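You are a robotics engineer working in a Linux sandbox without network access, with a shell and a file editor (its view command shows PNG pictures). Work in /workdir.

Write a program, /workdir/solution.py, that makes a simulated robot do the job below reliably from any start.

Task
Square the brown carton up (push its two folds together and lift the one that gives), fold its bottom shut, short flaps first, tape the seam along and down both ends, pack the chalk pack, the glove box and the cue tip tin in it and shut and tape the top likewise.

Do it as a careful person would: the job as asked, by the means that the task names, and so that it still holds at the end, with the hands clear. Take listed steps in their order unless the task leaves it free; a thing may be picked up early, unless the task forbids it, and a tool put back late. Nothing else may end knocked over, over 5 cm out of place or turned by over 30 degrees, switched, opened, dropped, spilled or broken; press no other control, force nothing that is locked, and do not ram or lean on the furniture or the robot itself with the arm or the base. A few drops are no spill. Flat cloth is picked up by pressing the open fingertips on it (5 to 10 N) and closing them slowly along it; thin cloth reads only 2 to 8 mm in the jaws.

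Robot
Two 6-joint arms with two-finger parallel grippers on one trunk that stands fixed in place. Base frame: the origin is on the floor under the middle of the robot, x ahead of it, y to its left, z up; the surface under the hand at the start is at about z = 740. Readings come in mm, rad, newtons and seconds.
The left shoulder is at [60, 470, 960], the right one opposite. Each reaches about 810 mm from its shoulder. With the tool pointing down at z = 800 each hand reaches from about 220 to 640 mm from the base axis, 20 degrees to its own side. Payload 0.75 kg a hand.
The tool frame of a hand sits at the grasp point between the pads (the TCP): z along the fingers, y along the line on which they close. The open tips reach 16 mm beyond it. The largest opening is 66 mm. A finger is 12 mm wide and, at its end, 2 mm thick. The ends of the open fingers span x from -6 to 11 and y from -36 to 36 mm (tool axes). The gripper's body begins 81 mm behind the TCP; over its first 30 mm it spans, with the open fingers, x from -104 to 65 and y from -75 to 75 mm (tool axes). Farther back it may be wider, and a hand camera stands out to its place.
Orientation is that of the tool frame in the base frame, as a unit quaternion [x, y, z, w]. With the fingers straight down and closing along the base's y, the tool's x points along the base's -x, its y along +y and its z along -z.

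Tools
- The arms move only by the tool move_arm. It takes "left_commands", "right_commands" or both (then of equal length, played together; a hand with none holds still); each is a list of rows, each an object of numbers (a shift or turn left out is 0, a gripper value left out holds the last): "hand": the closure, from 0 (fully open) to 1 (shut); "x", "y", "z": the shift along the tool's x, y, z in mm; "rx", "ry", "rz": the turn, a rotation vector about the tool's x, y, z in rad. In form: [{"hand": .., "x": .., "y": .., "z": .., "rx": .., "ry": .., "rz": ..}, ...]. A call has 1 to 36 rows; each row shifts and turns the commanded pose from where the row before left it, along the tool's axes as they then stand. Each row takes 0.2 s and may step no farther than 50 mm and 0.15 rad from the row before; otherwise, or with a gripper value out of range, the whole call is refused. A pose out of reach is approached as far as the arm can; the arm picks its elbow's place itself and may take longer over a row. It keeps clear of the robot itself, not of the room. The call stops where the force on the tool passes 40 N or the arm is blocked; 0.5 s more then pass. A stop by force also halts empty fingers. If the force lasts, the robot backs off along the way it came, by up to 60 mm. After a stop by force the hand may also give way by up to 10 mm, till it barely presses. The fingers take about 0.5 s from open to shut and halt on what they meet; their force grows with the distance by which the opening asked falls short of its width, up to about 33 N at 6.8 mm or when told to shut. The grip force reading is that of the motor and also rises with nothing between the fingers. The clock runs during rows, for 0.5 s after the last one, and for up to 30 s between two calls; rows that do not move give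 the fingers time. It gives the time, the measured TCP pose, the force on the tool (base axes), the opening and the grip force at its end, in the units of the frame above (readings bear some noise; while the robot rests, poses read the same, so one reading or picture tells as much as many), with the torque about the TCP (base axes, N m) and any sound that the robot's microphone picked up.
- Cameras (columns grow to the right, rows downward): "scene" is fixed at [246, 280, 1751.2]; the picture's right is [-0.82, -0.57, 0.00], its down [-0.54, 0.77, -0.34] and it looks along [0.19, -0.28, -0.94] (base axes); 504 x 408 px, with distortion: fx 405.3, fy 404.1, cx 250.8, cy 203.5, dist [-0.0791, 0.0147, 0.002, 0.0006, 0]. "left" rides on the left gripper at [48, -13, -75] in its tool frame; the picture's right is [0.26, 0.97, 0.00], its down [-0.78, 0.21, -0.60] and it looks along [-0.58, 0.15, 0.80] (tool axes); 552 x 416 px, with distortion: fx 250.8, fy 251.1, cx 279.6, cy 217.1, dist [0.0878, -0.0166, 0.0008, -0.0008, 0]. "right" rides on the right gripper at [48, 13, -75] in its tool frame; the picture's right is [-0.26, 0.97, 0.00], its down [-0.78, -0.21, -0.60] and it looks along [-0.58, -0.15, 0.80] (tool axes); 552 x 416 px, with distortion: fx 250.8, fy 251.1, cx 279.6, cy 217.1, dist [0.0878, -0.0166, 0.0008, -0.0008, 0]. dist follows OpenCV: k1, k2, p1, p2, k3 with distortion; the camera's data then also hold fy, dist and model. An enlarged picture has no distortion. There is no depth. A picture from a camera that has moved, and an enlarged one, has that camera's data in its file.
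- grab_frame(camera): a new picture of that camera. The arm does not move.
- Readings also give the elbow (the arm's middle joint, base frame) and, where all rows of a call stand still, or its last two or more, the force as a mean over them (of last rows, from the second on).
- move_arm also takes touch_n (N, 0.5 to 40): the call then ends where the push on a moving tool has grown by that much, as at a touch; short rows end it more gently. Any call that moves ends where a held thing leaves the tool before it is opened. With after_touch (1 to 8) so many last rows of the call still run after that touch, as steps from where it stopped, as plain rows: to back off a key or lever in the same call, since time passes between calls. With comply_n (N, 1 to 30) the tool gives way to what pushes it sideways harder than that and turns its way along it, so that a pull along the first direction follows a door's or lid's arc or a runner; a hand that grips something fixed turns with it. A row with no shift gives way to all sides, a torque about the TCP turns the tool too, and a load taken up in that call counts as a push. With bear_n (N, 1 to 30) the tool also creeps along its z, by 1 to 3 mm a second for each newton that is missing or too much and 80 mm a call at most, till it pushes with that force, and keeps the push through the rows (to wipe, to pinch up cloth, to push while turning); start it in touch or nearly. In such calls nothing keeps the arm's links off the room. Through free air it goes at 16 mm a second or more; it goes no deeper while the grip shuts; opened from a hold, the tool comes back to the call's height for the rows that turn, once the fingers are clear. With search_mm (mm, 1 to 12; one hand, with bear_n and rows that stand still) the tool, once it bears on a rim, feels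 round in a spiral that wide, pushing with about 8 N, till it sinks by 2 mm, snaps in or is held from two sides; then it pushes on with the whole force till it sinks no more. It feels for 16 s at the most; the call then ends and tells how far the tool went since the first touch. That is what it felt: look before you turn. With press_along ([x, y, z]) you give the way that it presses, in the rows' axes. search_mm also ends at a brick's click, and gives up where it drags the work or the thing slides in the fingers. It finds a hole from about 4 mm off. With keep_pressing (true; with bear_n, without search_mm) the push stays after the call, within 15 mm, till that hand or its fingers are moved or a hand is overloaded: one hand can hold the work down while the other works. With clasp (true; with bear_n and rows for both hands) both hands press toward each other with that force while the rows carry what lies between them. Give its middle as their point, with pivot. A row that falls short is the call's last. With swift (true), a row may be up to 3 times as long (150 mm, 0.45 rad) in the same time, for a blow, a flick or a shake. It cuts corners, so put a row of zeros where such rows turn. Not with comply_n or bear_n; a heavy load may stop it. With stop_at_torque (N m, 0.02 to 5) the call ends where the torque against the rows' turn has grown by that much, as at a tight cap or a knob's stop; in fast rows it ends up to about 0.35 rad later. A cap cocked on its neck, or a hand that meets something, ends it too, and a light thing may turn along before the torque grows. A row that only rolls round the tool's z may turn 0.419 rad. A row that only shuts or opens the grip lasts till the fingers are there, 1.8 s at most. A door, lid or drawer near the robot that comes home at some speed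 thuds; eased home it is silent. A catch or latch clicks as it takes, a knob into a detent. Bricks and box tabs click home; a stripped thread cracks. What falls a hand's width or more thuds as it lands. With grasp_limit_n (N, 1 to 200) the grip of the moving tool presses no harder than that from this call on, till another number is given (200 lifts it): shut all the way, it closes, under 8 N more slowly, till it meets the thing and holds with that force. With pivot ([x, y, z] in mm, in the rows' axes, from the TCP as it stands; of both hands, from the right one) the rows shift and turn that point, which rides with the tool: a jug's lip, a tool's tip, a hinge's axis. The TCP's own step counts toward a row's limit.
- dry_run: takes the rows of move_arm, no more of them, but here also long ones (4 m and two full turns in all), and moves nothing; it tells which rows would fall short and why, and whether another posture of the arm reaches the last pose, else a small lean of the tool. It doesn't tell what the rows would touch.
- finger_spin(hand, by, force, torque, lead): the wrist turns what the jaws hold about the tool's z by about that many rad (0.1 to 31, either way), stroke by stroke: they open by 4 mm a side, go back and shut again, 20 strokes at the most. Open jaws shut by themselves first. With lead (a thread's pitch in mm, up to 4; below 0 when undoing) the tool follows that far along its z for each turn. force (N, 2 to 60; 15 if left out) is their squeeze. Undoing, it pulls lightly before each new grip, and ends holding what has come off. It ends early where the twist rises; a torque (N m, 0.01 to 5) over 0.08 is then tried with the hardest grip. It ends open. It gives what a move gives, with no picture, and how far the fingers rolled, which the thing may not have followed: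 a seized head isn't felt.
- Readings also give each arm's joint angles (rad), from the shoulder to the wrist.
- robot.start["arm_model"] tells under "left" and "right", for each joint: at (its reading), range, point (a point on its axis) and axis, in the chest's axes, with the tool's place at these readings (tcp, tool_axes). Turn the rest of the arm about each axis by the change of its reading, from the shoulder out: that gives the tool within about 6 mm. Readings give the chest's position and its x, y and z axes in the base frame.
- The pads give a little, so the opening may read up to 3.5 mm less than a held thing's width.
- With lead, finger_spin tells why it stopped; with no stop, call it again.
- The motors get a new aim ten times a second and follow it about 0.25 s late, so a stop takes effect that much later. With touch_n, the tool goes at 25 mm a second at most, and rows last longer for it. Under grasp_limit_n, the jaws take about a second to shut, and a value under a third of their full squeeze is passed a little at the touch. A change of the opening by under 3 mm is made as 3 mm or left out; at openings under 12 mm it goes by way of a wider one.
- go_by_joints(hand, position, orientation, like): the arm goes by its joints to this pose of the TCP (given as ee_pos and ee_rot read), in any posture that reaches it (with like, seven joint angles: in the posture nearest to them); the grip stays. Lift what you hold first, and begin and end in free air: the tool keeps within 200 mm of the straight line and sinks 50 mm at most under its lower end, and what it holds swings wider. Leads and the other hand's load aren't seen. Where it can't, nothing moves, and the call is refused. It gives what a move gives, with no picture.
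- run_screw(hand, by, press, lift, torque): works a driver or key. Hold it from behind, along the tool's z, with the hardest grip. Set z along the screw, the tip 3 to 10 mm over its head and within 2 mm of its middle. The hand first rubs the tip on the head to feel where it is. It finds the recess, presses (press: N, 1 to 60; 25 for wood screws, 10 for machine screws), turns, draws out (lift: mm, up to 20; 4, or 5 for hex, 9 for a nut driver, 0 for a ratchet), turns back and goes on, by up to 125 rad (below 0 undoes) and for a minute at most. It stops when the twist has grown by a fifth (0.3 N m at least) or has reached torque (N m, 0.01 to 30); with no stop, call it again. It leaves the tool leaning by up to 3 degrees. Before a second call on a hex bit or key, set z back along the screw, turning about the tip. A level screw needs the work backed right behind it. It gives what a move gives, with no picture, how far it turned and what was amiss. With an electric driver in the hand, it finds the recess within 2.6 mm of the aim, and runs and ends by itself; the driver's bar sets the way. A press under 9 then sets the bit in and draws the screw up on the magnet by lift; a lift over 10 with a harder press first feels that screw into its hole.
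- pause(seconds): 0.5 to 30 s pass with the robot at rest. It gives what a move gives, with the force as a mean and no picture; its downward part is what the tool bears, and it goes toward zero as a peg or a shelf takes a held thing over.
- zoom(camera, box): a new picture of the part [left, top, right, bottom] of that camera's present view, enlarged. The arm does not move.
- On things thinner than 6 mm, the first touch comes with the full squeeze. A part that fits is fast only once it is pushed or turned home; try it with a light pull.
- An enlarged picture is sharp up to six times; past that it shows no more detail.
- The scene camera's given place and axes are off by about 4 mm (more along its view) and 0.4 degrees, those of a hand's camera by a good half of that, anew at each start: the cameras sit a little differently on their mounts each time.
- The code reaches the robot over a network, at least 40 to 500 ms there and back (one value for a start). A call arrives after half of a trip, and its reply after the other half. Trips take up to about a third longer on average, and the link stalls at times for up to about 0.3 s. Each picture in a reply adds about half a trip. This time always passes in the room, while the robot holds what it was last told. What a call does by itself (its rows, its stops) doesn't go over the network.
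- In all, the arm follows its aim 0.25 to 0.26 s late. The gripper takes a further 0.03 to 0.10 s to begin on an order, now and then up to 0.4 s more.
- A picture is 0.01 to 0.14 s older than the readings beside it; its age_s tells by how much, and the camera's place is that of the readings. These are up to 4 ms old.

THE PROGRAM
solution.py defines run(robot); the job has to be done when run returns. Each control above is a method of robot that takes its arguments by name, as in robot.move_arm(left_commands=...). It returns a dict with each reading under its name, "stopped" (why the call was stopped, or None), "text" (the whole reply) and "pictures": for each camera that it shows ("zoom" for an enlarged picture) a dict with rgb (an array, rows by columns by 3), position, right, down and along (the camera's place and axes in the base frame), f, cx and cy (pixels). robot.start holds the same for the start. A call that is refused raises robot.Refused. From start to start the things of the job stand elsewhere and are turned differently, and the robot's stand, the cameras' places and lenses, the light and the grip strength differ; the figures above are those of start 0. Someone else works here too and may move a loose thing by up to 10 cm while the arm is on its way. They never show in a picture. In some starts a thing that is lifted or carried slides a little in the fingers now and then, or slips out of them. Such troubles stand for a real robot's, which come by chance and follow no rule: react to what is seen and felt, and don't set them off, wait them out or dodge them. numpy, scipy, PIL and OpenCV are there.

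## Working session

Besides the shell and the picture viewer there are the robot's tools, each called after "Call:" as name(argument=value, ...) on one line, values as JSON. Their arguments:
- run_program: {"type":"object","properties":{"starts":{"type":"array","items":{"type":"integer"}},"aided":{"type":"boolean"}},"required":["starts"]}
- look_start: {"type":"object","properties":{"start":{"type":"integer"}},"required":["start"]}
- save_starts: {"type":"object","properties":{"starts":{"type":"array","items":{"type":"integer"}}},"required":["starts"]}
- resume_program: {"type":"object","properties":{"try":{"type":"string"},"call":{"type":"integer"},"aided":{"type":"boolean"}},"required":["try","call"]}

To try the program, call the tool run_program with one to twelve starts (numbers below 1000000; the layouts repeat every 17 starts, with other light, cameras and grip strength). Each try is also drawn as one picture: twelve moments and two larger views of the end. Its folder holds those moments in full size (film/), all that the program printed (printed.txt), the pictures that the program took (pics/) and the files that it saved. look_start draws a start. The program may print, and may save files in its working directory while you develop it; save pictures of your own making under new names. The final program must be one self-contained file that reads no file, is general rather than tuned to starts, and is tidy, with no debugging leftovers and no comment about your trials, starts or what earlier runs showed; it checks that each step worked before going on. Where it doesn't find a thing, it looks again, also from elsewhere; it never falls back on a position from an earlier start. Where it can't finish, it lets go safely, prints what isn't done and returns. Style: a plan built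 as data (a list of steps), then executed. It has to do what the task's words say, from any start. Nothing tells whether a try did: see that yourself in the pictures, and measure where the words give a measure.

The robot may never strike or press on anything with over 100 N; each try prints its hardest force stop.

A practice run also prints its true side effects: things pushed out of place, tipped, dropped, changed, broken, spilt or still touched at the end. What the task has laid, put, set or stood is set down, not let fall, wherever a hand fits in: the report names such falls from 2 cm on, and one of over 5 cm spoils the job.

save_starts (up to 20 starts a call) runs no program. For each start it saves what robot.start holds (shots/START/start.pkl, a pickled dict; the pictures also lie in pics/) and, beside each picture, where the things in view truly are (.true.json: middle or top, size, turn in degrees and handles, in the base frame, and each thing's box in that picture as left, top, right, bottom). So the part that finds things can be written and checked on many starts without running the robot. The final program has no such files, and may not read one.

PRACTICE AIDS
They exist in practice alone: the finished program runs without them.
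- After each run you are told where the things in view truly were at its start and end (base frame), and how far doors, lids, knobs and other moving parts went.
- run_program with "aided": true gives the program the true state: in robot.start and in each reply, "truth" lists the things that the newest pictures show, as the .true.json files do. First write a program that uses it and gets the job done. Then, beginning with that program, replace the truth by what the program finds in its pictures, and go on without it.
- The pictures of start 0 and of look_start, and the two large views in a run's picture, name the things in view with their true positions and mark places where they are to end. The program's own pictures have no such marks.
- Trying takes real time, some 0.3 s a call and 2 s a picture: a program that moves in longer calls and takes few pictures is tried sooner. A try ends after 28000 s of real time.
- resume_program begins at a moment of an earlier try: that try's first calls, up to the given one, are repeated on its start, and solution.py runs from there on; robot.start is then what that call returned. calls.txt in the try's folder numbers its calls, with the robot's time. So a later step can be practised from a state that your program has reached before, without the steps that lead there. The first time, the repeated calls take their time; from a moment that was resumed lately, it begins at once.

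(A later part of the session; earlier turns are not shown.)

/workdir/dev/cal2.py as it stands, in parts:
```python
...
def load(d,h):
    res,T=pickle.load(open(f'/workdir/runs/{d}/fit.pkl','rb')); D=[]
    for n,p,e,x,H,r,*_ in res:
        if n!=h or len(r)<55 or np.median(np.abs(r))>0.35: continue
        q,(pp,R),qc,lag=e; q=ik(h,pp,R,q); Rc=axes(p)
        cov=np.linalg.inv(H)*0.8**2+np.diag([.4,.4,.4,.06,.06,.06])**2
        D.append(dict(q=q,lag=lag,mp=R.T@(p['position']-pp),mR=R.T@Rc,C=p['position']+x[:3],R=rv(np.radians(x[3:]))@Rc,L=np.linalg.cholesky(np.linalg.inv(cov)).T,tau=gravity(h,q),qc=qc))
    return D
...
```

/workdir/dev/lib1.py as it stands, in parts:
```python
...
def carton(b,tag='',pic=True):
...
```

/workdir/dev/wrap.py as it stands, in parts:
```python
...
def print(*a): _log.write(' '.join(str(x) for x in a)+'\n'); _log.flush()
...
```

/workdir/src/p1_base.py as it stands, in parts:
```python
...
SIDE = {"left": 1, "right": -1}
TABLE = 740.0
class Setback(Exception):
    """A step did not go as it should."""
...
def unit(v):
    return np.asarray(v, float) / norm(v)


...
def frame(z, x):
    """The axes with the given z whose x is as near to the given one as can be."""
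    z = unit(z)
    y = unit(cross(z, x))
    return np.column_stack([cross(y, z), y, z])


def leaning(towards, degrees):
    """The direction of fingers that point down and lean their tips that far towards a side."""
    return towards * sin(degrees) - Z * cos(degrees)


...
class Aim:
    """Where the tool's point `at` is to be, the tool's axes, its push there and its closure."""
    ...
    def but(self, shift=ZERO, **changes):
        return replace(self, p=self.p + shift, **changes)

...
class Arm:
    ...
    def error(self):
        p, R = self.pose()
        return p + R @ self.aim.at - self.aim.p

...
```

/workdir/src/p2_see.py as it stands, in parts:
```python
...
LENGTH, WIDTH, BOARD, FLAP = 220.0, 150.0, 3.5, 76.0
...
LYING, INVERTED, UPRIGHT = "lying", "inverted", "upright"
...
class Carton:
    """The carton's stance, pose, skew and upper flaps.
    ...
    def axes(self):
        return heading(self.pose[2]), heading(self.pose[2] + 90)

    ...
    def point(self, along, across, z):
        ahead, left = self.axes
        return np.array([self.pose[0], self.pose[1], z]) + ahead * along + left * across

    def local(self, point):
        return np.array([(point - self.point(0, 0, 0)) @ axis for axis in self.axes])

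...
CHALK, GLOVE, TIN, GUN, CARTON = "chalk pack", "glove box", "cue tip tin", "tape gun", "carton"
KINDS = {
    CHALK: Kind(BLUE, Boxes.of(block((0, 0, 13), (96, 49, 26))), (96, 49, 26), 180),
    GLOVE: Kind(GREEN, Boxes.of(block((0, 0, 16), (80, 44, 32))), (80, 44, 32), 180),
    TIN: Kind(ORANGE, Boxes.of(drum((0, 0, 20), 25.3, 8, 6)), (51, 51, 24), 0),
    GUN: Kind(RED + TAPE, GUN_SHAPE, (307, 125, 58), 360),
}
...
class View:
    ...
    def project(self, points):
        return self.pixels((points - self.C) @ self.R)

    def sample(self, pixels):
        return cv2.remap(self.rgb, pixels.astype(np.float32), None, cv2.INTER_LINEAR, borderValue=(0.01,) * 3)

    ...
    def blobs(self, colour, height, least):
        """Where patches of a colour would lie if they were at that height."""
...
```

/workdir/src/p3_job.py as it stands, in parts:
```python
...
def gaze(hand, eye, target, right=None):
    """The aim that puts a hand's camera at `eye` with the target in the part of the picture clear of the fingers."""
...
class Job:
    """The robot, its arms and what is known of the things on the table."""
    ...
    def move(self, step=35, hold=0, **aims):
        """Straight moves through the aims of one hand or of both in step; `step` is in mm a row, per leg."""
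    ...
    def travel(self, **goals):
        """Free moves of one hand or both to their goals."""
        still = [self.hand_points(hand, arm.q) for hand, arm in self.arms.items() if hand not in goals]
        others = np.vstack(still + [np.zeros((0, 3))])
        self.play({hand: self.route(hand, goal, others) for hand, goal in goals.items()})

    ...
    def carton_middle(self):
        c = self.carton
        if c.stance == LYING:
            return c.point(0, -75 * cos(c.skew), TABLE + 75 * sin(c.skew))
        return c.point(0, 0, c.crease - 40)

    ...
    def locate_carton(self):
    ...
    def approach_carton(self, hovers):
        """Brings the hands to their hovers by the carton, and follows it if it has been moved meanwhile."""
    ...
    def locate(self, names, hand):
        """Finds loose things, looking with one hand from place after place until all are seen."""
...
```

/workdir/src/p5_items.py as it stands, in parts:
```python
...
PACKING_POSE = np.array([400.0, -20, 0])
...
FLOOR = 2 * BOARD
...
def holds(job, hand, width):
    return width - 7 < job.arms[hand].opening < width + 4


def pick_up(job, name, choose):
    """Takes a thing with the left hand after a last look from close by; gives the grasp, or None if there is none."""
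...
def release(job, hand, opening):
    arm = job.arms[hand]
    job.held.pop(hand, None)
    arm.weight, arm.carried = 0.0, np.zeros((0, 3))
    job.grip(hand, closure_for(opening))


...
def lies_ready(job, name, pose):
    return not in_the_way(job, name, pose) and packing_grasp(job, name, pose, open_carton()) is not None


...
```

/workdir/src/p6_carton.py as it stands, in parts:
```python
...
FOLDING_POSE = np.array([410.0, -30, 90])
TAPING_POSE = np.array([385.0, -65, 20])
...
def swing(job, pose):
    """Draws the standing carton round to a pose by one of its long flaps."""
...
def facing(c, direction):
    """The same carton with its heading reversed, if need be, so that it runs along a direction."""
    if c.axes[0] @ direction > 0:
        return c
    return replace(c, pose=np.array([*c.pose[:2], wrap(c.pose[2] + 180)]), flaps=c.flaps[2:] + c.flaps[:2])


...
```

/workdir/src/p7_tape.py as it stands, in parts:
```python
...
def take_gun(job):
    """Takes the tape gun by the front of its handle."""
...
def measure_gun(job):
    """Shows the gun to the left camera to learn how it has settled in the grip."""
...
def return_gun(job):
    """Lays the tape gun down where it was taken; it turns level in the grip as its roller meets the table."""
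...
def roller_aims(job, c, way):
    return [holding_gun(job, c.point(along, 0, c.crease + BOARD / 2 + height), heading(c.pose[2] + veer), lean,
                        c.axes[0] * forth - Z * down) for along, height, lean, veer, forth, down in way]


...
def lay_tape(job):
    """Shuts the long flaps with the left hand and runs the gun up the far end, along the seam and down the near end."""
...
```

View /tmp/m1.png

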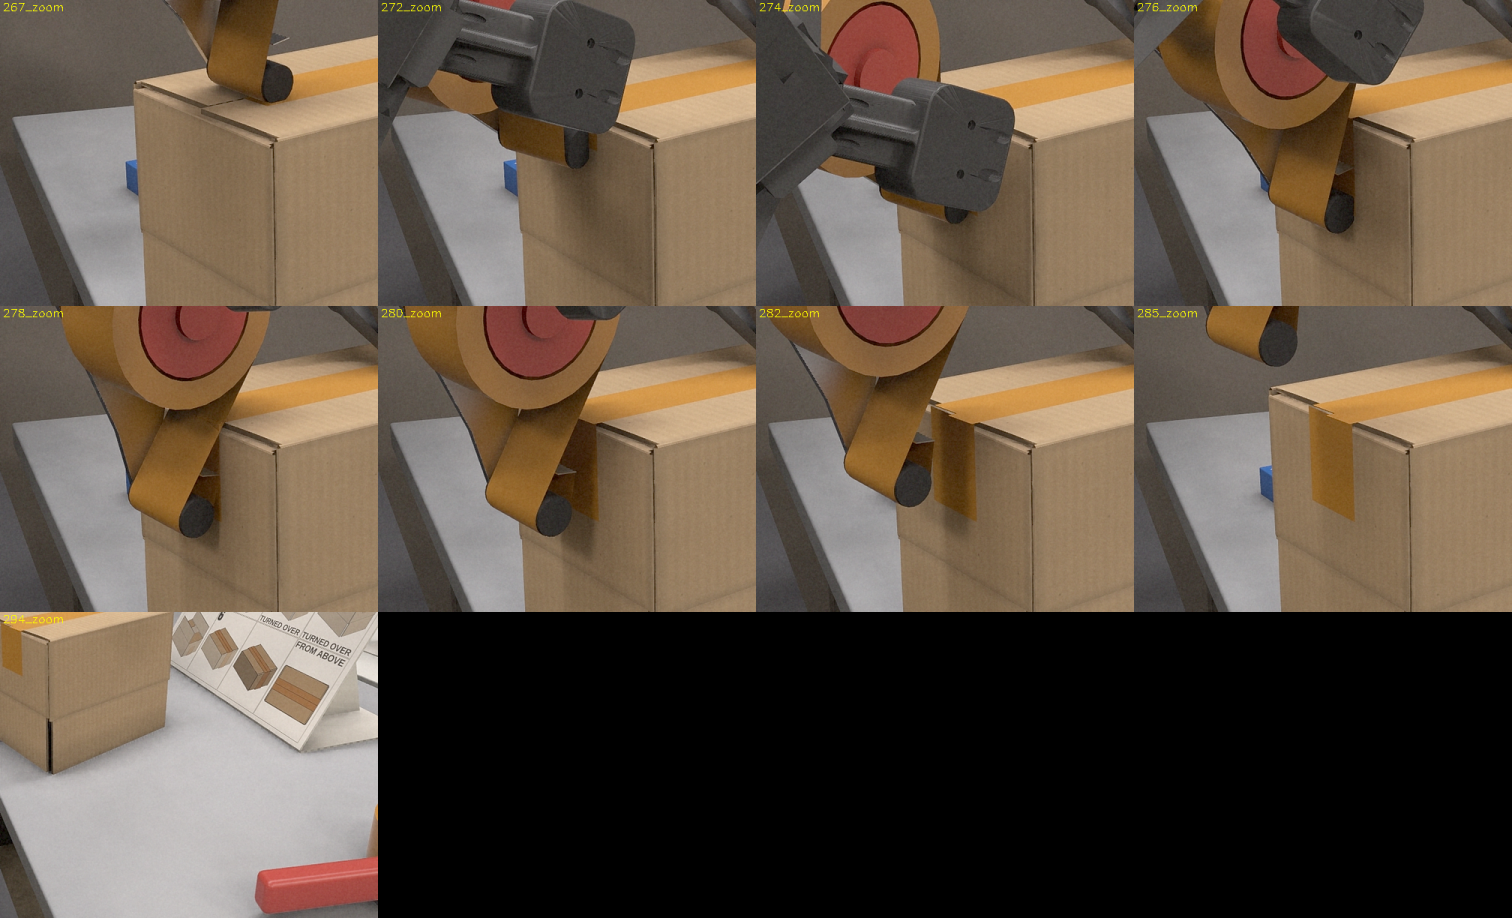

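```bash
cd /workdir && cat >> src/p7_tape.py <<'E'
    if "snap" not in job.sounds:
        job.move(15, right=roller_aims(job, c, PULLING_OFF))


def taped_share(view, spots, left, normal):
    """The share of spots on a face's middle line that look more orange, on both sides of it, than the card beside them."""
    if unit(view.C - spots.mean(0)) @ normal < 0.25:
        return 0.0
    rgb = view.sample(view.project(spots[:, None] + np.array([-60, -50, 50, 60, -5, 5])[:, None] * left))
    orange = np.log(rgb[..., 0] / rgb[..., 2])
    return np.mean(orange[:, 4:].min(1) > np.median(orange[:, :4]) + 0.2)


def untaped_parts(job):
    """Looks at the seam and at both ends; names those where the tape does not lie."""
    job.carton = c = facing(job.locate_carton(), X)
    ahead, left = c.axes
    parts = {"seam": (np.array([c.point(along, 0, c.crease + BOARD / 2) for along in range(-95, 96, 10)]), Z)}
    for name, s in (("near end", -1), ("far end", 1)):
        parts[name] = np.array([c.point(s * (LENGTH / 2 + BOARD), 0, c.crease - depth) for depth in range(10, 35, 4)]), s * ahead
    for rise, out in ((130, 100), (200, 140), (90, 120)):
        job.travel(left=gaze("left", c.point(115 + out, 200, c.crease + rise), c.point(100, 0, c.crease)).but(grip=0),
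                   right=gaze("right", c.point(-115 - out, -70, c.crease + rise + 80), c.point(-80, 0, c.crease)).but(grip=0))
        views = job.views(job.carton_middle(), 200, SIDE)
        parts = {name: (spots, normal) for name, (spots, normal) in parts.items()
                 if max(taped_share(view, spots, left, normal) for view in views) < 0.85}
        if not parts:
            break
    return list(parts)


def tape_seam(job):
    """Takes the gun, lays one strip, puts the gun back and inspects the strip."""
    if not job.strip_laid:
        if min(job.carton.flaps[0::2]) < 80:
            swing(job, TAPING_POSE, 14)
        take_gun(job)
        measure_gun(job)
        lay_tape(job)
        job.strip_laid = True
    return_gun(job)
    missing = untaped_parts(job)
    job.strip_laid = False
    if missing:
        raise Setback("no tape on the " + " and the ".join(missing))
E
cat > src/p8_pack.py <<'E'


# ---------------------------------------------------------------- packing

def stowing(c, grasp, along, rise):
    """The aim that holds a thing across the carton, that far along it and that high over its floor."""
    left = c.axes[1]
    return Aim(c.point(along, -35, grasp.aim.p[2] + FLOOR + rise), frame(leaning(-left, grasp.tilt), left))


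def seen_inside(job, names):
    """Which of the things show on the carton's floor from above."""
    c, found = job.carton, set()
    for along, across in ((-20, 40), (-70, 10), (40, 10)):
        job.travel(left=gaze("left", c.point(along, across, c.crease + 260), c.point(0, 0, TABLE)).but(grip=0))
        view = job.view("left")
        for name in names:
            kind = KINDS[name]
            spots = view.blobs(kind.colour, TABLE + FLOOR + kind.size[2], 0.25 * kind.size[1] ** 2)
            if any((np.abs(c.local(p)) < [LENGTH / 2 - 8, WIDTH / 2 - 8]).all() for p in spots):
                found.add(name)
        if found == set(names):
            break
    return found


def pack(job, name, entry, place):
    """Lowers a thing in at one spot along the carton, slides it to its place, nudging others aside, and sets it down."""
    swing(job, PACKING_POSE, 30)
    job.carton = facing(job.carton, X)
    if name in job.offered and seen_inside(job, [name]):
        job.packed.append(name)
        return
    job.locate([name], "left")
    if not lies_ready(job, name, job.things[name]):
        make_ready(job, name)
    grasp = pick_up(job, name, packing_grasp)
    if grasp is None:
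        raise Setback(f"the {name} cannot be grasped where it lies")
    job.offered.add(name)
    c = job.approach_carton(lambda c: {"left": stowing(c, grasp, 0, 190)})
    if not holds(job, "left", KINDS[name].size[1]):
        raise Setback(f"the {name} has slipped out of the hand")
    job.move((20, 10, 10, 5, 3), 1, left=[stowing(c, grasp, along, rise) for along, rise in
                                          ((0, 65), (entry, 60), (entry, 6), (place, 5), (place, -3))])
    if job.arms["left"].error()[2] > 17:
        raise Setback(f"the {name} does not get down to the floor")
    release(job, "left", KINDS[name].size[1] + 10)
    job.move((8, 12, 25), left=[stowing(c, grasp, along, rise) for along, rise in ((place, 45), (0, 70), (0, 190))])
    missing = set(job.packed + [name]) - seen_inside(job, job.packed + [name])
    if missing:
        raise Setback("not to be seen in the carton: " + ", ".join(missing))
    job.packed.append(name)
E
cat > src/p9_plan.py <<'E'


# ---------------------------------------------------------------- the plan

Step = namedtuple("Step", "title action arguments")

PLAN = [Step(title, action, arguments) for title, action, *arguments in (
    ("learn how the arms and cameras are misread", calibrate),
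    ("clear the work area", clear_work_area),
    ("square the carton up", square),
    ("stand it bottom up", tumble, onto_its_top, Carton(INVERTED, FOLDING_POSE)),
    ("fold the bottom's short flaps", fold_short_flaps, 155),
    ("fold the bottom's long flaps", fold_long_flaps),
    ("tape the bottom", tape_seam),
    ("stand it on its bottom", tumble, onto_its_bottom, Carton(UPRIGHT, PACKING_POSE)),
    ("spread the top's long flaps", spread_long_flaps),
    ("pack the chalk pack", pack, CHALK, -28, -28),
    ("pack the glove box", pack, GLOVE, 29, -20),
    ("pack the cue tip tin", pack, TIN, 32, 32),
    ("fold the top's short flaps", fold_short_flaps, 148),
    ("fold the top's long flaps", fold_long_flaps),
    ("tape the top", tape_seam),
    ("take the hands clear", Job.look_out),
)]
ATTEMPTS = 4


def succeeds(job, title, action, *arguments):
    try:
        action(job, *arguments)
        return True
    except (Setback, job.robot.Refused, ValueError) as trouble:
        print(f"Setback while trying to {title}: {trouble}")
        return False


def let_go(job):
    """Backs the hands out and lays down whatever they still hold."""
    for title, action in (("back out", Job.withdraw), ("set a thing down", set_down), ("put the tape gun back", return_gun)):
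        any(succeeds(job, title, action) for _ in range(2))


def carry_out(job, step):
    for _ in range(ATTEMPTS):
        if succeeds(job, step.title, step.action, *step.arguments):
            return True
        let_go(job)
    return False


def run(robot):
    job = Job(robot)
    for i, step in enumerate(PLAN):
        if not carry_out(job, step):
            succeeds(job, PLAN[-1].title, PLAN[-1].action)
            print("Not done: " + "; ".join(later.title for later in PLAN[i:]))
            return
    print("The carton is packed and taped.")
E
python3 - <<'E'
import json,glob,numpy as np
for st in range(17):
    f=sorted(glob.glob(f'/workdir/shots/{st}/pics/*scene.true.json'))[0]; d=json.load(open(f)); d=d if isinstance(d,list) else d.get('things',d)
    out=[]
    for t in d:
        if t['name'] in('chalk pack','glove box','cue tip tin'):
            c=t['centre']; out.append(f"{t['name'][:5]} {c[0]:.0f},{c[1]:.0f},{t['yaw']:.0f} r{np.hypot(c[0]-60,c[1]-470):.0f}")
        if t['name']=='brown carton': out.append(f"C {t['centre'][0]:.0f},{t['centre'][1]:.0f},{t['yaw']+90:.0f}")
    print(st,' | '.join(sorted(out)))
E
```

```text
0 C 453,-30,-1 | chalk 568,332,122 r526 | cue t 331,147,-173 r422 | glove 475,191,31 r500
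1 C 384,-36,-3 | chalk 556,271,-160 r534 | cue t 411,334,-95 r376 | glove 427,231,-108 r438
2 C 438,-87,5 | chalk 570,246,94 r557 | cue t 424,88,31 r528 | glove 458,222,12 r469
3 C 405,-55,0 | chalk 589,180,60 r603 | cue t 297,103,47 r437 | glove 482,286,-53 r460
4 C 424,-56,-24 | chalk 512,155,-159 r551 | cue t 283,110,-2 r423 | glove 352,291,-149 r342
5 C 424,-86,2 | chalk 672,221,-28 r661 | cue t 347,236,-24 r370 | glove 469,90,34 r558
6 C 455,-55,0 | chalk 668,146,9 r689 | cue t 547,111,-84 r605 | glove 440,253,138 r438
7 C 344,-6,2 | chalk 431,296,-161 r410 | cue t 549,-10,-177 r685 | glove 658,181,106 r664
8 chalk 616,193,-109 r621 | cue t 409,254,49 r410 | glove 497,154,-129 r539
9 C 419,-29,14 | chalk 553,288,-11 r526 | cue t 397,142,-5 r470 | glove 359,341,113 r326
10 chalk 542,228,-133 r539 | cue t 294,215,-159 r346 | glove 420,133,118 r493
11 C 427,-50,10 | chalk 603,145,176 r633 | cue t 281,214,167 r338 | glove 424,163,-155 r476
12 chalk 553,269,-41 r532 | cue t 390,193,-8 r431 | glove 413,80,-8 r526
13 C 455,-55,0 | chalk 620,269,-163 r595 | cue t 470,214,68 r483 | glove 552,107,0 r611
14 C 351,-79,23 | chalk 354,232,-168 r378 | cue t 527,-5,6 r666 | glove 481,130,114 r541
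15 C 455,-55,0 | chalk 643,159,-134 r661 | cue t 387,232,-81 r404 | glove 472,116,-47 r543
16 C 413,-84,24 | chalk 685,148,124 r703 | cue t 439,147,125 r498 | glove 522,268,-144 r504
```

```bash
cd /workdir && wc -l src/*.py dev/*.py && cat src/p1_base.py
```

```text
   226 src/p1_base.py
   455 src/p2_see.py
   230 src/p3_job.py
    66 src/p4_steps.py
   173 src/p5_items.py
   283 src/p6_carton.py
   225 src/p7_tape.py
    53 src/p8_pack.py
    58 src/p9_plan.py
    30 dev/cal1.py
    41 dev/cal2.py
    53 dev/cal3.py
    18 dev/e1.py
    25 dev/e10.py
     3 dev/e11.py
    16 dev/e12.py
    12 dev/e13.py
    16 dev/e14.py
    11 dev/e15.py
    11 dev/e16.py
    16 dev/e17.py
    18 dev/e18.py
    14 dev/e19.py
    17 dev/e2.py
    25 dev/e20.py
    15 dev/e3.py
    26 dev/e4.py
     5 dev/e5.py
    18 dev/e6.py
    15 dev/e7.py
    15 dev/e8.py
    18 dev/e9.py
    11 dev/gun1.py
    20 dev/ident.py
    16 dev/ident2.py
    29 dev/kin.py
   135 dev/lib0.py
   134 dev/lib1.py
    30 dev/off.py
     1 dev/resume.py
    75 dev/see1.py
    88 dev/steps1.py
    28 dev/t1.py
     5 dev/t10.py
     7 dev/t11.py
    10 dev/t12.py
    15 dev/t13.py
    17 dev/t14.py
    22 dev/t15.py
     7 dev/t16.py
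    13 dev/t17.py
    11 dev/t18.py
    24 dev/t19.py
    14 dev/t2.py
    17 dev/t20.py
    12 dev/t3.py
    10 dev/t4.py
    19 dev/t5.py
    15 dev/t6.py
    26 dev/t7.py
    30 dev/t8.py
     5 dev/t9.py
    22 dev/vis.py
    82 dev/wrap.py
     3 dev/x1.py
     9 dev/x2.py
     8 dev/x3.py
    20 dev/x4.py
     6 dev/x5.py
    16 dev/x6.py
    15 dev/x7.py
  3234 total
"""Square up a flat carton, fold and tape its bottom, pack three things, fold and tape its top.

Lengths are in mm, forces in N, joint angles in rad and all other angles in degrees.
"""
from collections import namedtuple
from dataclasses import dataclass, field, replace
from functools import lru_cache

import cv2
import numpy as np
from scipy.spatial.transform import Rotation

X, Y, Z = np.eye(3)
ZERO = np.zeros(3)
SIDE = {"left": 1, "right": -1}
TABLE = 740.0


class Setback(Exception):
    """A step did not go as it should."""


# ---------------------------------------------------------------- geometry

def cos(degrees):
    return np.cos(np.radians(degrees))


def sin(degrees):
    return np.sin(np.radians(degrees))


def norm(v):
    return float(np.linalg.norm(v))


def unit(v):
    return np.asarray(v, float) / norm(v)


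def cross(a, b):
    return np.array([a[1] * b[2] - a[2] * b[1], a[2] * b[0] - a[0] * b[2], a[0] * b[1] - a[1] * b[0]])


def heading(degrees):
    return np.array([cos(degrees), sin(degrees), 0.0])


def wrap(degrees, period=360):
    return (degrees + period / 2) % period - period / 2


def turn(vector):
    """The rotation by a rotation vector given in degrees."""
    return cv2.Rodrigues(np.radians(np.asarray(vector, float)))[0]


def angle_between(A, B):
    return np.degrees(np.arccos(np.clip((np.trace(A.T @ B) - 1) / 2, -1, 1)))


def frame(z, x):
    """The axes with the given z whose x is as near to the given one as can be."""
    z = unit(z)
    y = unit(cross(z, x))
    return np.column_stack([cross(y, z), y, z])


def leaning(towards, degrees):
    """The direction of fingers that point down and lean their tips that far towards a side."""
    return towards * sin(degrees) - Z * cos(degrees)


# ---------------------------------------------------------------- kinematics

UPPER_ARM, FOREARM, HAND = np.array([59.55, 0.0, 300.0]), 300.0, 199.7
JOINT_LOW = np.radians([-175, -104, 22, -175, 6, -175])
JOINT_HIGH = np.radians([175, 70, 178, 175, 126, 175])
JOINT_STIFFNESS = np.array([80.0, 450, 350, 60, 90, 15])
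JOINT_FRICTION = np.array([0.004, 0.0095, 0.009, 0.004, 0.004, 0.007])
JOINT_SAG = np.array([0, 0.002, 0.002, 0, 0, 0])


def shoulder(hand):
    return np.array([60.0, 470.0 * SIDE[hand], 960.0])


def about_y(a):
    c, s = np.cos(a), np.sin(a)
    return np.array([[c, 0, s], [0, 1, 0], [-s, 0, c]])


def about_z(a):
    c, s = np.cos(a), np.sin(a)
    return np.array([[c, -s, 0], [s, c, 0], [0, 0, 1]])


def chain(hand, q):
    """The tool's place and axes, and a point on each joint's axis with that axis."""
    waist = about_z(q[0])
    forearm = waist @ about_y(q[1] + q[2])
    rolled = forearm @ about_z(q[3])
    R = rolled @ about_y(q[4]) @ about_z(q[5])
    base = shoulder(hand)
    elbow = base + waist @ about_y(q[1]) @ UPPER_ARM
    wrist = elbow + FOREARM * forearm[:, 2]
    axes = [Z, waist[:, 1], waist[:, 1], forearm[:, 2], rolled[:, 1], R[:, 2]]
    return wrist + HAND * R[:, 2], R, [base, base, elbow, wrist, wrist, wrist], axes


def forward(hand, q):
    return chain(hand, q)[:2]


def inverse(hand, p, R):
    """The joint angles for a tool pose; out of reach, the elbow leaves its range."""
    d = p - HAND * R[:, 2] - shoulder(hand)
    upper, crook = norm(UPPER_ARM), np.arctan2(UPPER_ARM[0], UPPER_ARM[2])
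    bend = np.arccos(np.clip((d @ d - upper ** 2 - FOREARM ** 2) / (2 * upper * FOREARM), -1, 1))
    inner = np.arctan2(FOREARM * np.sin(bend), upper + FOREARM * np.cos(bend))
    arm = [np.arctan2(d[1], d[0]), np.arctan2(norm(d[:2]), d[2]) - inner - crook, bend + crook]
    M = (about_z(arm[0]) @ about_y(arm[1] + arm[2])).T @ R
    return np.array(arm + [np.arctan2(M[1, 2], M[0, 2]), np.arccos(np.clip(M[2, 2], -1, 1)), np.arctan2(M[2, 1], -M[2, 0])])


@dataclass
class Aim:
    """Where the tool's point `at` is to be, the tool's axes, its push there and its closure."""
    p: np.ndarray
    R: np.ndarray
    push: np.ndarray = field(default_factory=ZERO.copy)
    grip: float = None
    at: np.ndarray = field(default_factory=ZERO.copy)

    @property
    def tcp(self):
        return self.p - self.R @ self.at

    def but(self, shift=ZERO, **changes):
        return replace(self, p=self.p + shift, **changes)

    def towards(self, other, t):
        p = self.tcp + self.R @ other.at
        R = self.R @ Rotation.from_rotvec(Rotation.from_matrix(self.R.T @ other.R).as_rotvec() * t).as_matrix()
        return Aim(p + (other.p - p) * t, R, self.push + (other.push - self.push) * t, other.grip, other.at)

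    def rows_to(self, other, step):
        span = max(norm(other.tcp - self.tcp) / step, angle_between(self.R, other.R) / 7,
                   norm(other.push - self.push) / 3, 1)
        return int(np.ceil(span - 1e-6))


class Arm:
    """One arm: turns true tool poses and pushes into rows for its soft, slightly misread joints."""

    def __init__(self, hand, reading):
        self.hand = hand
        self.offset = np.zeros(6)
        self.lag = np.zeros(6)
        self.weight, self.weight_at = 0.0, ZERO
        self.carried = np.zeros((0, 3))
        self.read(reading)
        self.restart()

    def read(self, reading):
        h = self.hand
        self.read_pose = np.array(reading[h + "_ee_pos"], float), Rotation.from_quat(reading[h + "_ee_rot"]).as_matrix()
        self.read_q = inverse(h, *self.read_pose)
        self.opening = reading[h + "_opening"]

    def restart(self):
        """Go on from where the arm stands, as the robot does after a stop."""
        self.command = self.read_pose
        self.q = self.read_q + self.offset
        self.aim = Aim(*self.pose())

    def trim(self, offset):
        self.q = self.q + offset - self.offset
        self.aim = Aim(*forward(self.hand, self.q))
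        self.offset = offset

    def pose(self):
        return forward(self.hand, self.read_q + self.offset)

    def error(self):
        p, R = self.pose()
        return p + R @ self.aim.at - self.aim.p

    def margin(self, q):
        return np.degrees(min((q - self.offset - JOINT_LOW).min(), (JOINT_HIGH - q + self.offset).min()))

    def joints_for(self, aim):
        return inverse(self.hand, aim.tcp, aim.R)

    def ease(self, aims):
        """How far, in degrees, a path keeps from the joints' limits and from jumps of the wrist."""
        q = self.joints_for(aims[0])
        worst = self.margin(q)
        for a, b in zip(aims, aims[1:]):
            n = a.rows_to(b, 40)
            for k in range(1, n + 1):
                if worst < 0:
                    return worst
                last, q = q, self.joints_for(a.towards(b, k / n))
                worst = min(worst, self.margin(q), 45 - np.degrees(np.abs(q - last).max()))
        return worst

    def row(self, aim):
        q = self.joints_for(aim)
        if self.margin(q) < -3 or np.abs(q - self.q).max() > 0.8:
            raise Setback(f"the {self.hand} arm cannot reach {np.round(aim.tcp)}")
        self.lag = np.clip(self.lag + (q - self.q) / 0.003, -1, 1)
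        self.q, self.aim = q, aim
        p, R, points, axes = chain(self.hand, q)
        torque = np.array([axis @ (cross(aim.p - point, aim.push) + cross(p + R @ self.weight_at - point, Z * self.weight))
                           for point, axis in zip(points, axes)]) / 1000
        p, R = forward(self.hand, q - self.offset - JOINT_SAG + JOINT_FRICTION * self.lag + torque / JOINT_STIFFNESS)
        p0, R0 = self.command
        shift, spin = R0.T @ (p - p0), Rotation.from_matrix(R0.T @ R).as_rotvec()
        shift *= 49.5 / max(49.5, norm(shift))
        spin *= 0.149 / max(0.149, norm(spin))
        self.command = p0 + R0 @ shift, R0 @ Rotation.from_rotvec(spin).as_matrix()
        row = dict(zip(("x", "y", "z", "rx", "ry", "rz"), map(float, [*shift, *spin])))
        if aim.grip is not None:
            row["hand"] = float(aim.grip)
        return row
```

```bash
cd /workdir && cat src/p3_job.py src/p4_steps.py
```

```text
# ---------------------------------------------------------------- moving and looking

def mirrored(*points):
    return [(x, s * y, z) for x, y, z in points for s in (1, -1)]


HAND_POINTS = np.array(mirrored((-6, 35, 16), (11, 35, 16), (0, 41, -3), (0, 49, -25), (0, 62, -65), (22, 75, -85),
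                                (-22, 75, -85), (-60, 30, -85), (-104, 30, -85), (-104, 30, -130), (65, 30, -72),
                                (0, 35, -200)), float)
LOOKOUTS = {"left": ((265, 235), (345, 300), (225, 170)), "right": ((265, -325), (345, -380), (225, -235))}
WORK_SPOT = np.array([410.0, -50, 820])


def camera_mount(hand):
    """The place and the axes (right, down, along) of a hand's camera in its tool frame."""
    s = SIDE[hand]
    return np.array([48.0, -13 * s, -75]), frame([-0.577, 0.153 * s, 0.802], [0.256 * s, 0.967, 0])


def gaze(hand, eye, target, right=None):
    """The aim that puts a hand's camera at `eye` with the target in the part of the picture clear of the fingers."""
    place, axes = camera_mount(hand)
    line = np.asarray(target, float) - eye
    right = cross(Z, np.asarray(target) - shoulder(hand)) if right is None else right
    R = frame(line, right) @ turn(-X * 17) @ axes.T
    return Aim(eye - R @ place, R)


def room_left(points, floor, back=630):
    """How far points keep from the floor height, the leaflet at the back and the robot's platform."""
    x, _, z = points.T
    return min((z - floor).min(), (back + 0.3 * (z - TABLE) - x).min(), np.maximum(x - 200, z - 835).min())


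class Job:
    """The robot, its arms and what is known of the things on the table."""

    def __init__(self, robot):
        self.robot = robot
        self.arms = {hand: Arm(hand, robot.start) for hand in SIDE}
        self.trims = {"scene": np.zeros(6), "left": np.zeros(12), "right": np.zeros(12)}
        self.greys = {camera: [] for camera in self.trims}
        self.scene = None
        self.carton = Carton(LYING, np.array([400.0, -60, 0]), 2.0)
        self.things = {}
        self.packed = []
        self.gun_home = self.mount = None
        self.held = {}
        self.sounds = ""

    def take(self, reply):
        if "left_ee_pos" in reply:
            for arm in self.arms.values():
                arm.read(reply)
        self.sounds += f" {reply.get('heard') or ''}"
        return reply

    def wait(self, seconds):
        self.take(self.robot.pause(seconds=seconds))

    def play(self, paths, **options):
        """Runs one aim a row for each hand given; a stop on the way is a setback."""
        n = max(map(len, paths.values()))
        for first in range(0, n, 36):
            try:
                rows = {hand + "_commands": [self.arms[hand].row(path[min(i, len(path) - 1)])
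                                             for i in range(first, min(n, first + 36))] for hand, path in paths.items()}
                stopped = self.take(self.robot.move_arm(**rows, **options))["stopped"]
            except (Setback, self.robot.Refused) as trouble:
                stopped = str(trouble)
            if stopped:
                for hand in paths:
                    self.arms[hand].restart()
                raise Setback(f"a move was stopped: {stopped}")

    def move(self, step=35, hold=0, **aims):
        """Straight moves through the aims of one hand or of both in step; `step` is in mm a row, per leg."""
        aims = {hand: v if isinstance(v, list) else [v] for hand, v in aims.items()}
        steps = step if isinstance(step, tuple) else (step,)
        paths, here = {hand: [] for hand in aims}, {hand: self.arms[hand].aim for hand in aims}
        for leg in range(max(map(len, aims.values()))):
            there = {hand: v[min(leg, len(v) - 1)] for hand, v in aims.items()}
            n = max(here[hand].rows_to(there[hand], steps[min(leg, len(steps) - 1)]) for hand in aims)
            for hand in aims:
                paths[hand] += [here[hand].towards(there[hand], k / n) for k in range(1, n + 1)]
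            here = there
        self.play({hand: path + path[-1:] * hold for hand, path in paths.items()})

    def grip(self, hand, closure, rows=4, **options):
        self.play({hand: [self.arms[hand].aim.but(grip=closure)] * rows}, **options)

    def hand_points(self, hand, q):
        p, R = forward(hand, q)
        return p + np.vstack([HAND_POINTS, self.arms[hand].carried]) @ R.T

    def route(self, hand, goal, others):
        """A path by the joints to the goal, raised as far as it takes to keep clear of everything."""
        arm, carton = self.arms[hand], self.carton.shape()
        start, end = arm.q, arm.joints_for(goal)
        if arm.margin(end) < -3:
            raise Setback(f"the {hand} arm cannot reach {np.round(goal.tcp)}")

        def clearance(q):
            points = self.hand_points(hand, q)
            apart = np.linalg.norm(points[:, None] - others, axis=2).min(initial=999) - 60
            return min(room_left(points, TABLE + 50), carton.distance(points) - 10, apart)

        def raised(q, lift):
            return q - lift * np.array([0, 1, -0.4, 0, 0, 0])

        def fill(stops):
            path = []
            for a, b in zip(stops, stops[1:]):
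                poses = [Aim(*forward(hand, a + (b - a) * t)) for t in np.linspace(0, 1, 9)]
                span = max(max(norm(v.p - u.p) / 36, angle_between(u.R, v.R) / 7) for u, v in zip(poses, poses[1:]))
                n = int(np.ceil(max(8 * span, np.abs(b - a).max() / 0.2, 1)))
                path += [a + (b - a) * k / n for k in range(1, n + 1)]
            return path

        enough, best = min(20, clearance(start) - 2, clearance(end) - 2), (-np.inf, [])
        for up, over in ((0, 0), (0, 0.2), (0.2, 0), (0.2, 0.2), (0, 0.45), (0.45, 0), (0.45, 0.45), (0.75, 0.75)):
            path = fill([start] + [raised(start, up)] * bool(up) + [raised(end, over)] * bool(over) + [end])
            best = max(best, (min(map(clearance, path)), path), key=lambda option: option[0])
            if best[0] >= enough:
                break
        return [Aim(*forward(hand, q), grip=goal.grip) for q in best[1][:-1]] + [goal]

    def travel(self, **goals):
        """Free moves of one hand or both to their goals."""
        still = [self.hand_points(hand, arm.q) for hand, arm in self.arms.items() if hand not in goals]
        others = np.vstack(still + [np.zeros((0, 3))])
        self.play({hand: self.route(hand, goal, others) for hand, goal in goals.items()})

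    def free_hands(self):
        return [hand for hand in SIDE if hand not in self.held]

    def look_out(self, target=WORK_SPOT, choice=0):
        height = min(target[2] + 390, 1240)
        goals = {hand: gaze(hand, np.array([*LOOKOUTS[hand][choice], height]), target).but(grip=0) for hand in self.free_hands()}
        goals = {hand: goal for hand, goal in goals.items()
                 if np.abs(self.arms[hand].joints_for(goal) - self.arms[hand].q).max() > 0.05}
        if goals:
            self.travel(**goals)

    def view(self, camera, box=None):
        """A new view from a camera, whole or enlarged."""
        if box is None:
            picture = self.take(self.robot.grab_frame(camera=camera))["pictures"][camera]
            grey = table_grey(picture["rgb"])
            self.greys[camera] += [] if grey is None else [grey]
        else:
            picture = self.take(self.robot.zoom(camera=camera, box=box))["pictures"]["zoom"]
        white = np.median(self.greys[camera] or [np.full(3, 135.0)], 0)
        view = View(camera, picture, white, self.arms[camera].read_q if camera in SIDE else None)
        view.C, view.R = view.corrected(self.trims[camera])
        if camera == "scene" and box is None:
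            self.scene = view
        return view

    def views(self, target, radius, hands):
        """Views from the hands as they stand, and from the scene camera enlarged round the target."""
        middle = self.scene.project(target)
        half = radius * self.scene.f / norm(target - self.scene.C) * self.scene.size / self.scene.size[1]
        low, high = np.maximum(middle - half, 0), np.minimum(middle + half, self.scene.size)
        scene = [self.view("scene", [int(v) for v in (*low, *high)])] if (high - low > 20).all() else []
        return scene + [self.view(hand) for hand in hands]

    def carton_middle(self):
        c = self.carton
        if c.stance == LYING:
            return c.point(0, -75 * cos(c.skew), TABLE + 75 * sin(c.skew))
        return c.point(0, 0, c.crease - 40)

    def glance_at_carton(self):
        """The carton as it shows from where the hands are, or None."""
        return find_carton(self.views(self.carton_middle(), 250, self.free_hands()), self.carton)

    def locate_carton(self):
        for choice in range(3):
            self.look_out(self.carton_middle(), choice)
            found = self.glance_at_carton()
            if found:
                self.carton = found
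                return found
        raise Setback("the carton is not to be seen as it should be")

    def approach_carton(self, hovers):
        """Brings the hands to their hovers by the carton, and follows it if it has been moved meanwhile."""
        for _ in range(4):
            goals = hovers(self.carton)
            self.travel(**goals)
            found = self.glance_at_carton()
            if found and norm(found.pose - self.carton.pose) < 4:
                return self.carton
            before = self.carton
            if norm(self.locate_carton().pose - before.pose) < 4:
                self.travel(**hovers(self.carton))
                return self.carton
        raise Setback("the carton does not stay put")

    def locate(self, names, hand):
        """Finds loose things, looking with one hand from place after place until all are seen."""
        middle = np.array([470.0, 200 if hand == "left" else -460, TABLE])
        missing = list(names)
        for dx, dy, height in ((-120, 0, 380), (-20, 110, 330), (-170, -90, 330), (-80, -70, 300), (-160, 150, 300)):
            eye = middle + [dx, dy * SIDE[hand], height]
            self.travel(**{hand: gaze(hand, eye, middle + [0, dy * SIDE[hand] / 2, 0]).but(grip=0)})
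            views = self.views(middle, 270, [hand])
            for name in list(missing):
                found = find_thing(views, name, self.things.get(name))
                if found is not None:
                    self.things[name] = found
                    missing.remove(name)
            if not missing:
                return
        raise Setback("not to be seen: " + ", ".join(missing))

    def withdraw(self):
        """Takes all pushes off and backs the hands out along their fingers and upwards."""
        for hand, arm in self.arms.items():
            aim = Aim(*arm.pose())
            if aim.p[2] > TABLE + 300:
                continue
            for back, up in ((50, 70), (0, 90), (80, 20), (30, 20)):
                path = [aim, aim.but(Z * up / 4 - aim.R[:, 2] * back / 2), aim.but(Z * up - aim.R[:, 2] * back)]
                if arm.ease(path) > 0:
                    self.move(12, **{hand: path})
                    break


# ---------------------------------------------------------------- calibration

def survey_postures(job, hand, count, random):
    """Varied, safe postures from which a hand's camera sees the flat carton, in a short order."""
    arm, target, found = job.arms[hand], job.carton_middle(), []
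    for _ in range(20000):
        rise = random.uniform(38, 90)
        line = heading(random.uniform(0, 360)) * cos(rise) + Z * sin(rise)
        aim = gaze(hand, target + line * random.uniform(260, 400), target, random.normal(size=3))
        q = arm.joints_for(aim)
        points = job.hand_points(hand, q)
        if arm.margin(q) > 9 and abs(q[3]) < 2.3 and room_left(points, TABLE + 60) > 30 \
                and (points[:, 1] * SIDE[hand]).min() > -160:
            found.append((q, aim))
            if len(found) == count:
                break
    q = arm.q
    while found:
        found.sort(key=lambda option: np.abs((option[0] - q) * [2, 2, 2, 1, 1, 0.6]).max())
        q, aim = found.pop(0)
        yield aim


def calibrate(job):
    """Looks at the flat carton from many sides to learn how far joints and cameras are misread."""
    random = np.random.default_rng(len(job.greys["left"]))
    aside = {hand: gaze(hand, np.array([260.0, 520 * s, 1120]), [400, 380 * s, TABLE]).but(grip=0) for hand, s in SIDE.items()}
    job.travel(**aside)
    job.view("scene")

    def overview():
        views = [job.view("scene")] + job.views(job.carton_middle(), 300, ())
        found = find_carton(views, job.carton)
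        if not found:
            job.look_out()
            found = job.glance_at_carton()
            job.travel(**aside)
        if not found:
            raise Setback("the flat carton is not to be seen")
        return views[-1], found

    scene, job.carton = overview()
    shape = job.carton.shape()
    seen = [(scene, refine([scene], lambda x: job.carton.given(x).shape(), CARD, job.carton.numbers(),
                           (10, 10, 5) + (0.01,) * 5).matches[0])]
    for hand in SIDE:
        own = []
        for aim in survey_postures(job, hand, 18, random):
            job.travel(**{hand: aim})
            view = job.view(hand)
            match = edges_of(view, shape)
            own += [(view, match)] if match else []
        job.travel(**{hand: aside[hand]})
        if len(own) < 9:
            raise Setback(f"the {hand} camera saw too little of the carton")
        seen += own
    if norm(overview()[1].pose - job.carton.pose) > 3:
        raise Setback("the carton was moved during the survey")
    pose, trims, residual = fit_trims(*zip(*seen), job.carton)
    if residual > 0.45:
        raise Setback("the views of the carton disagree")
    job.carton.pose, job.trims = pose, trims
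    for hand, arm in job.arms.items():
        arm.trim(np.radians(trims[hand][6:]))
```

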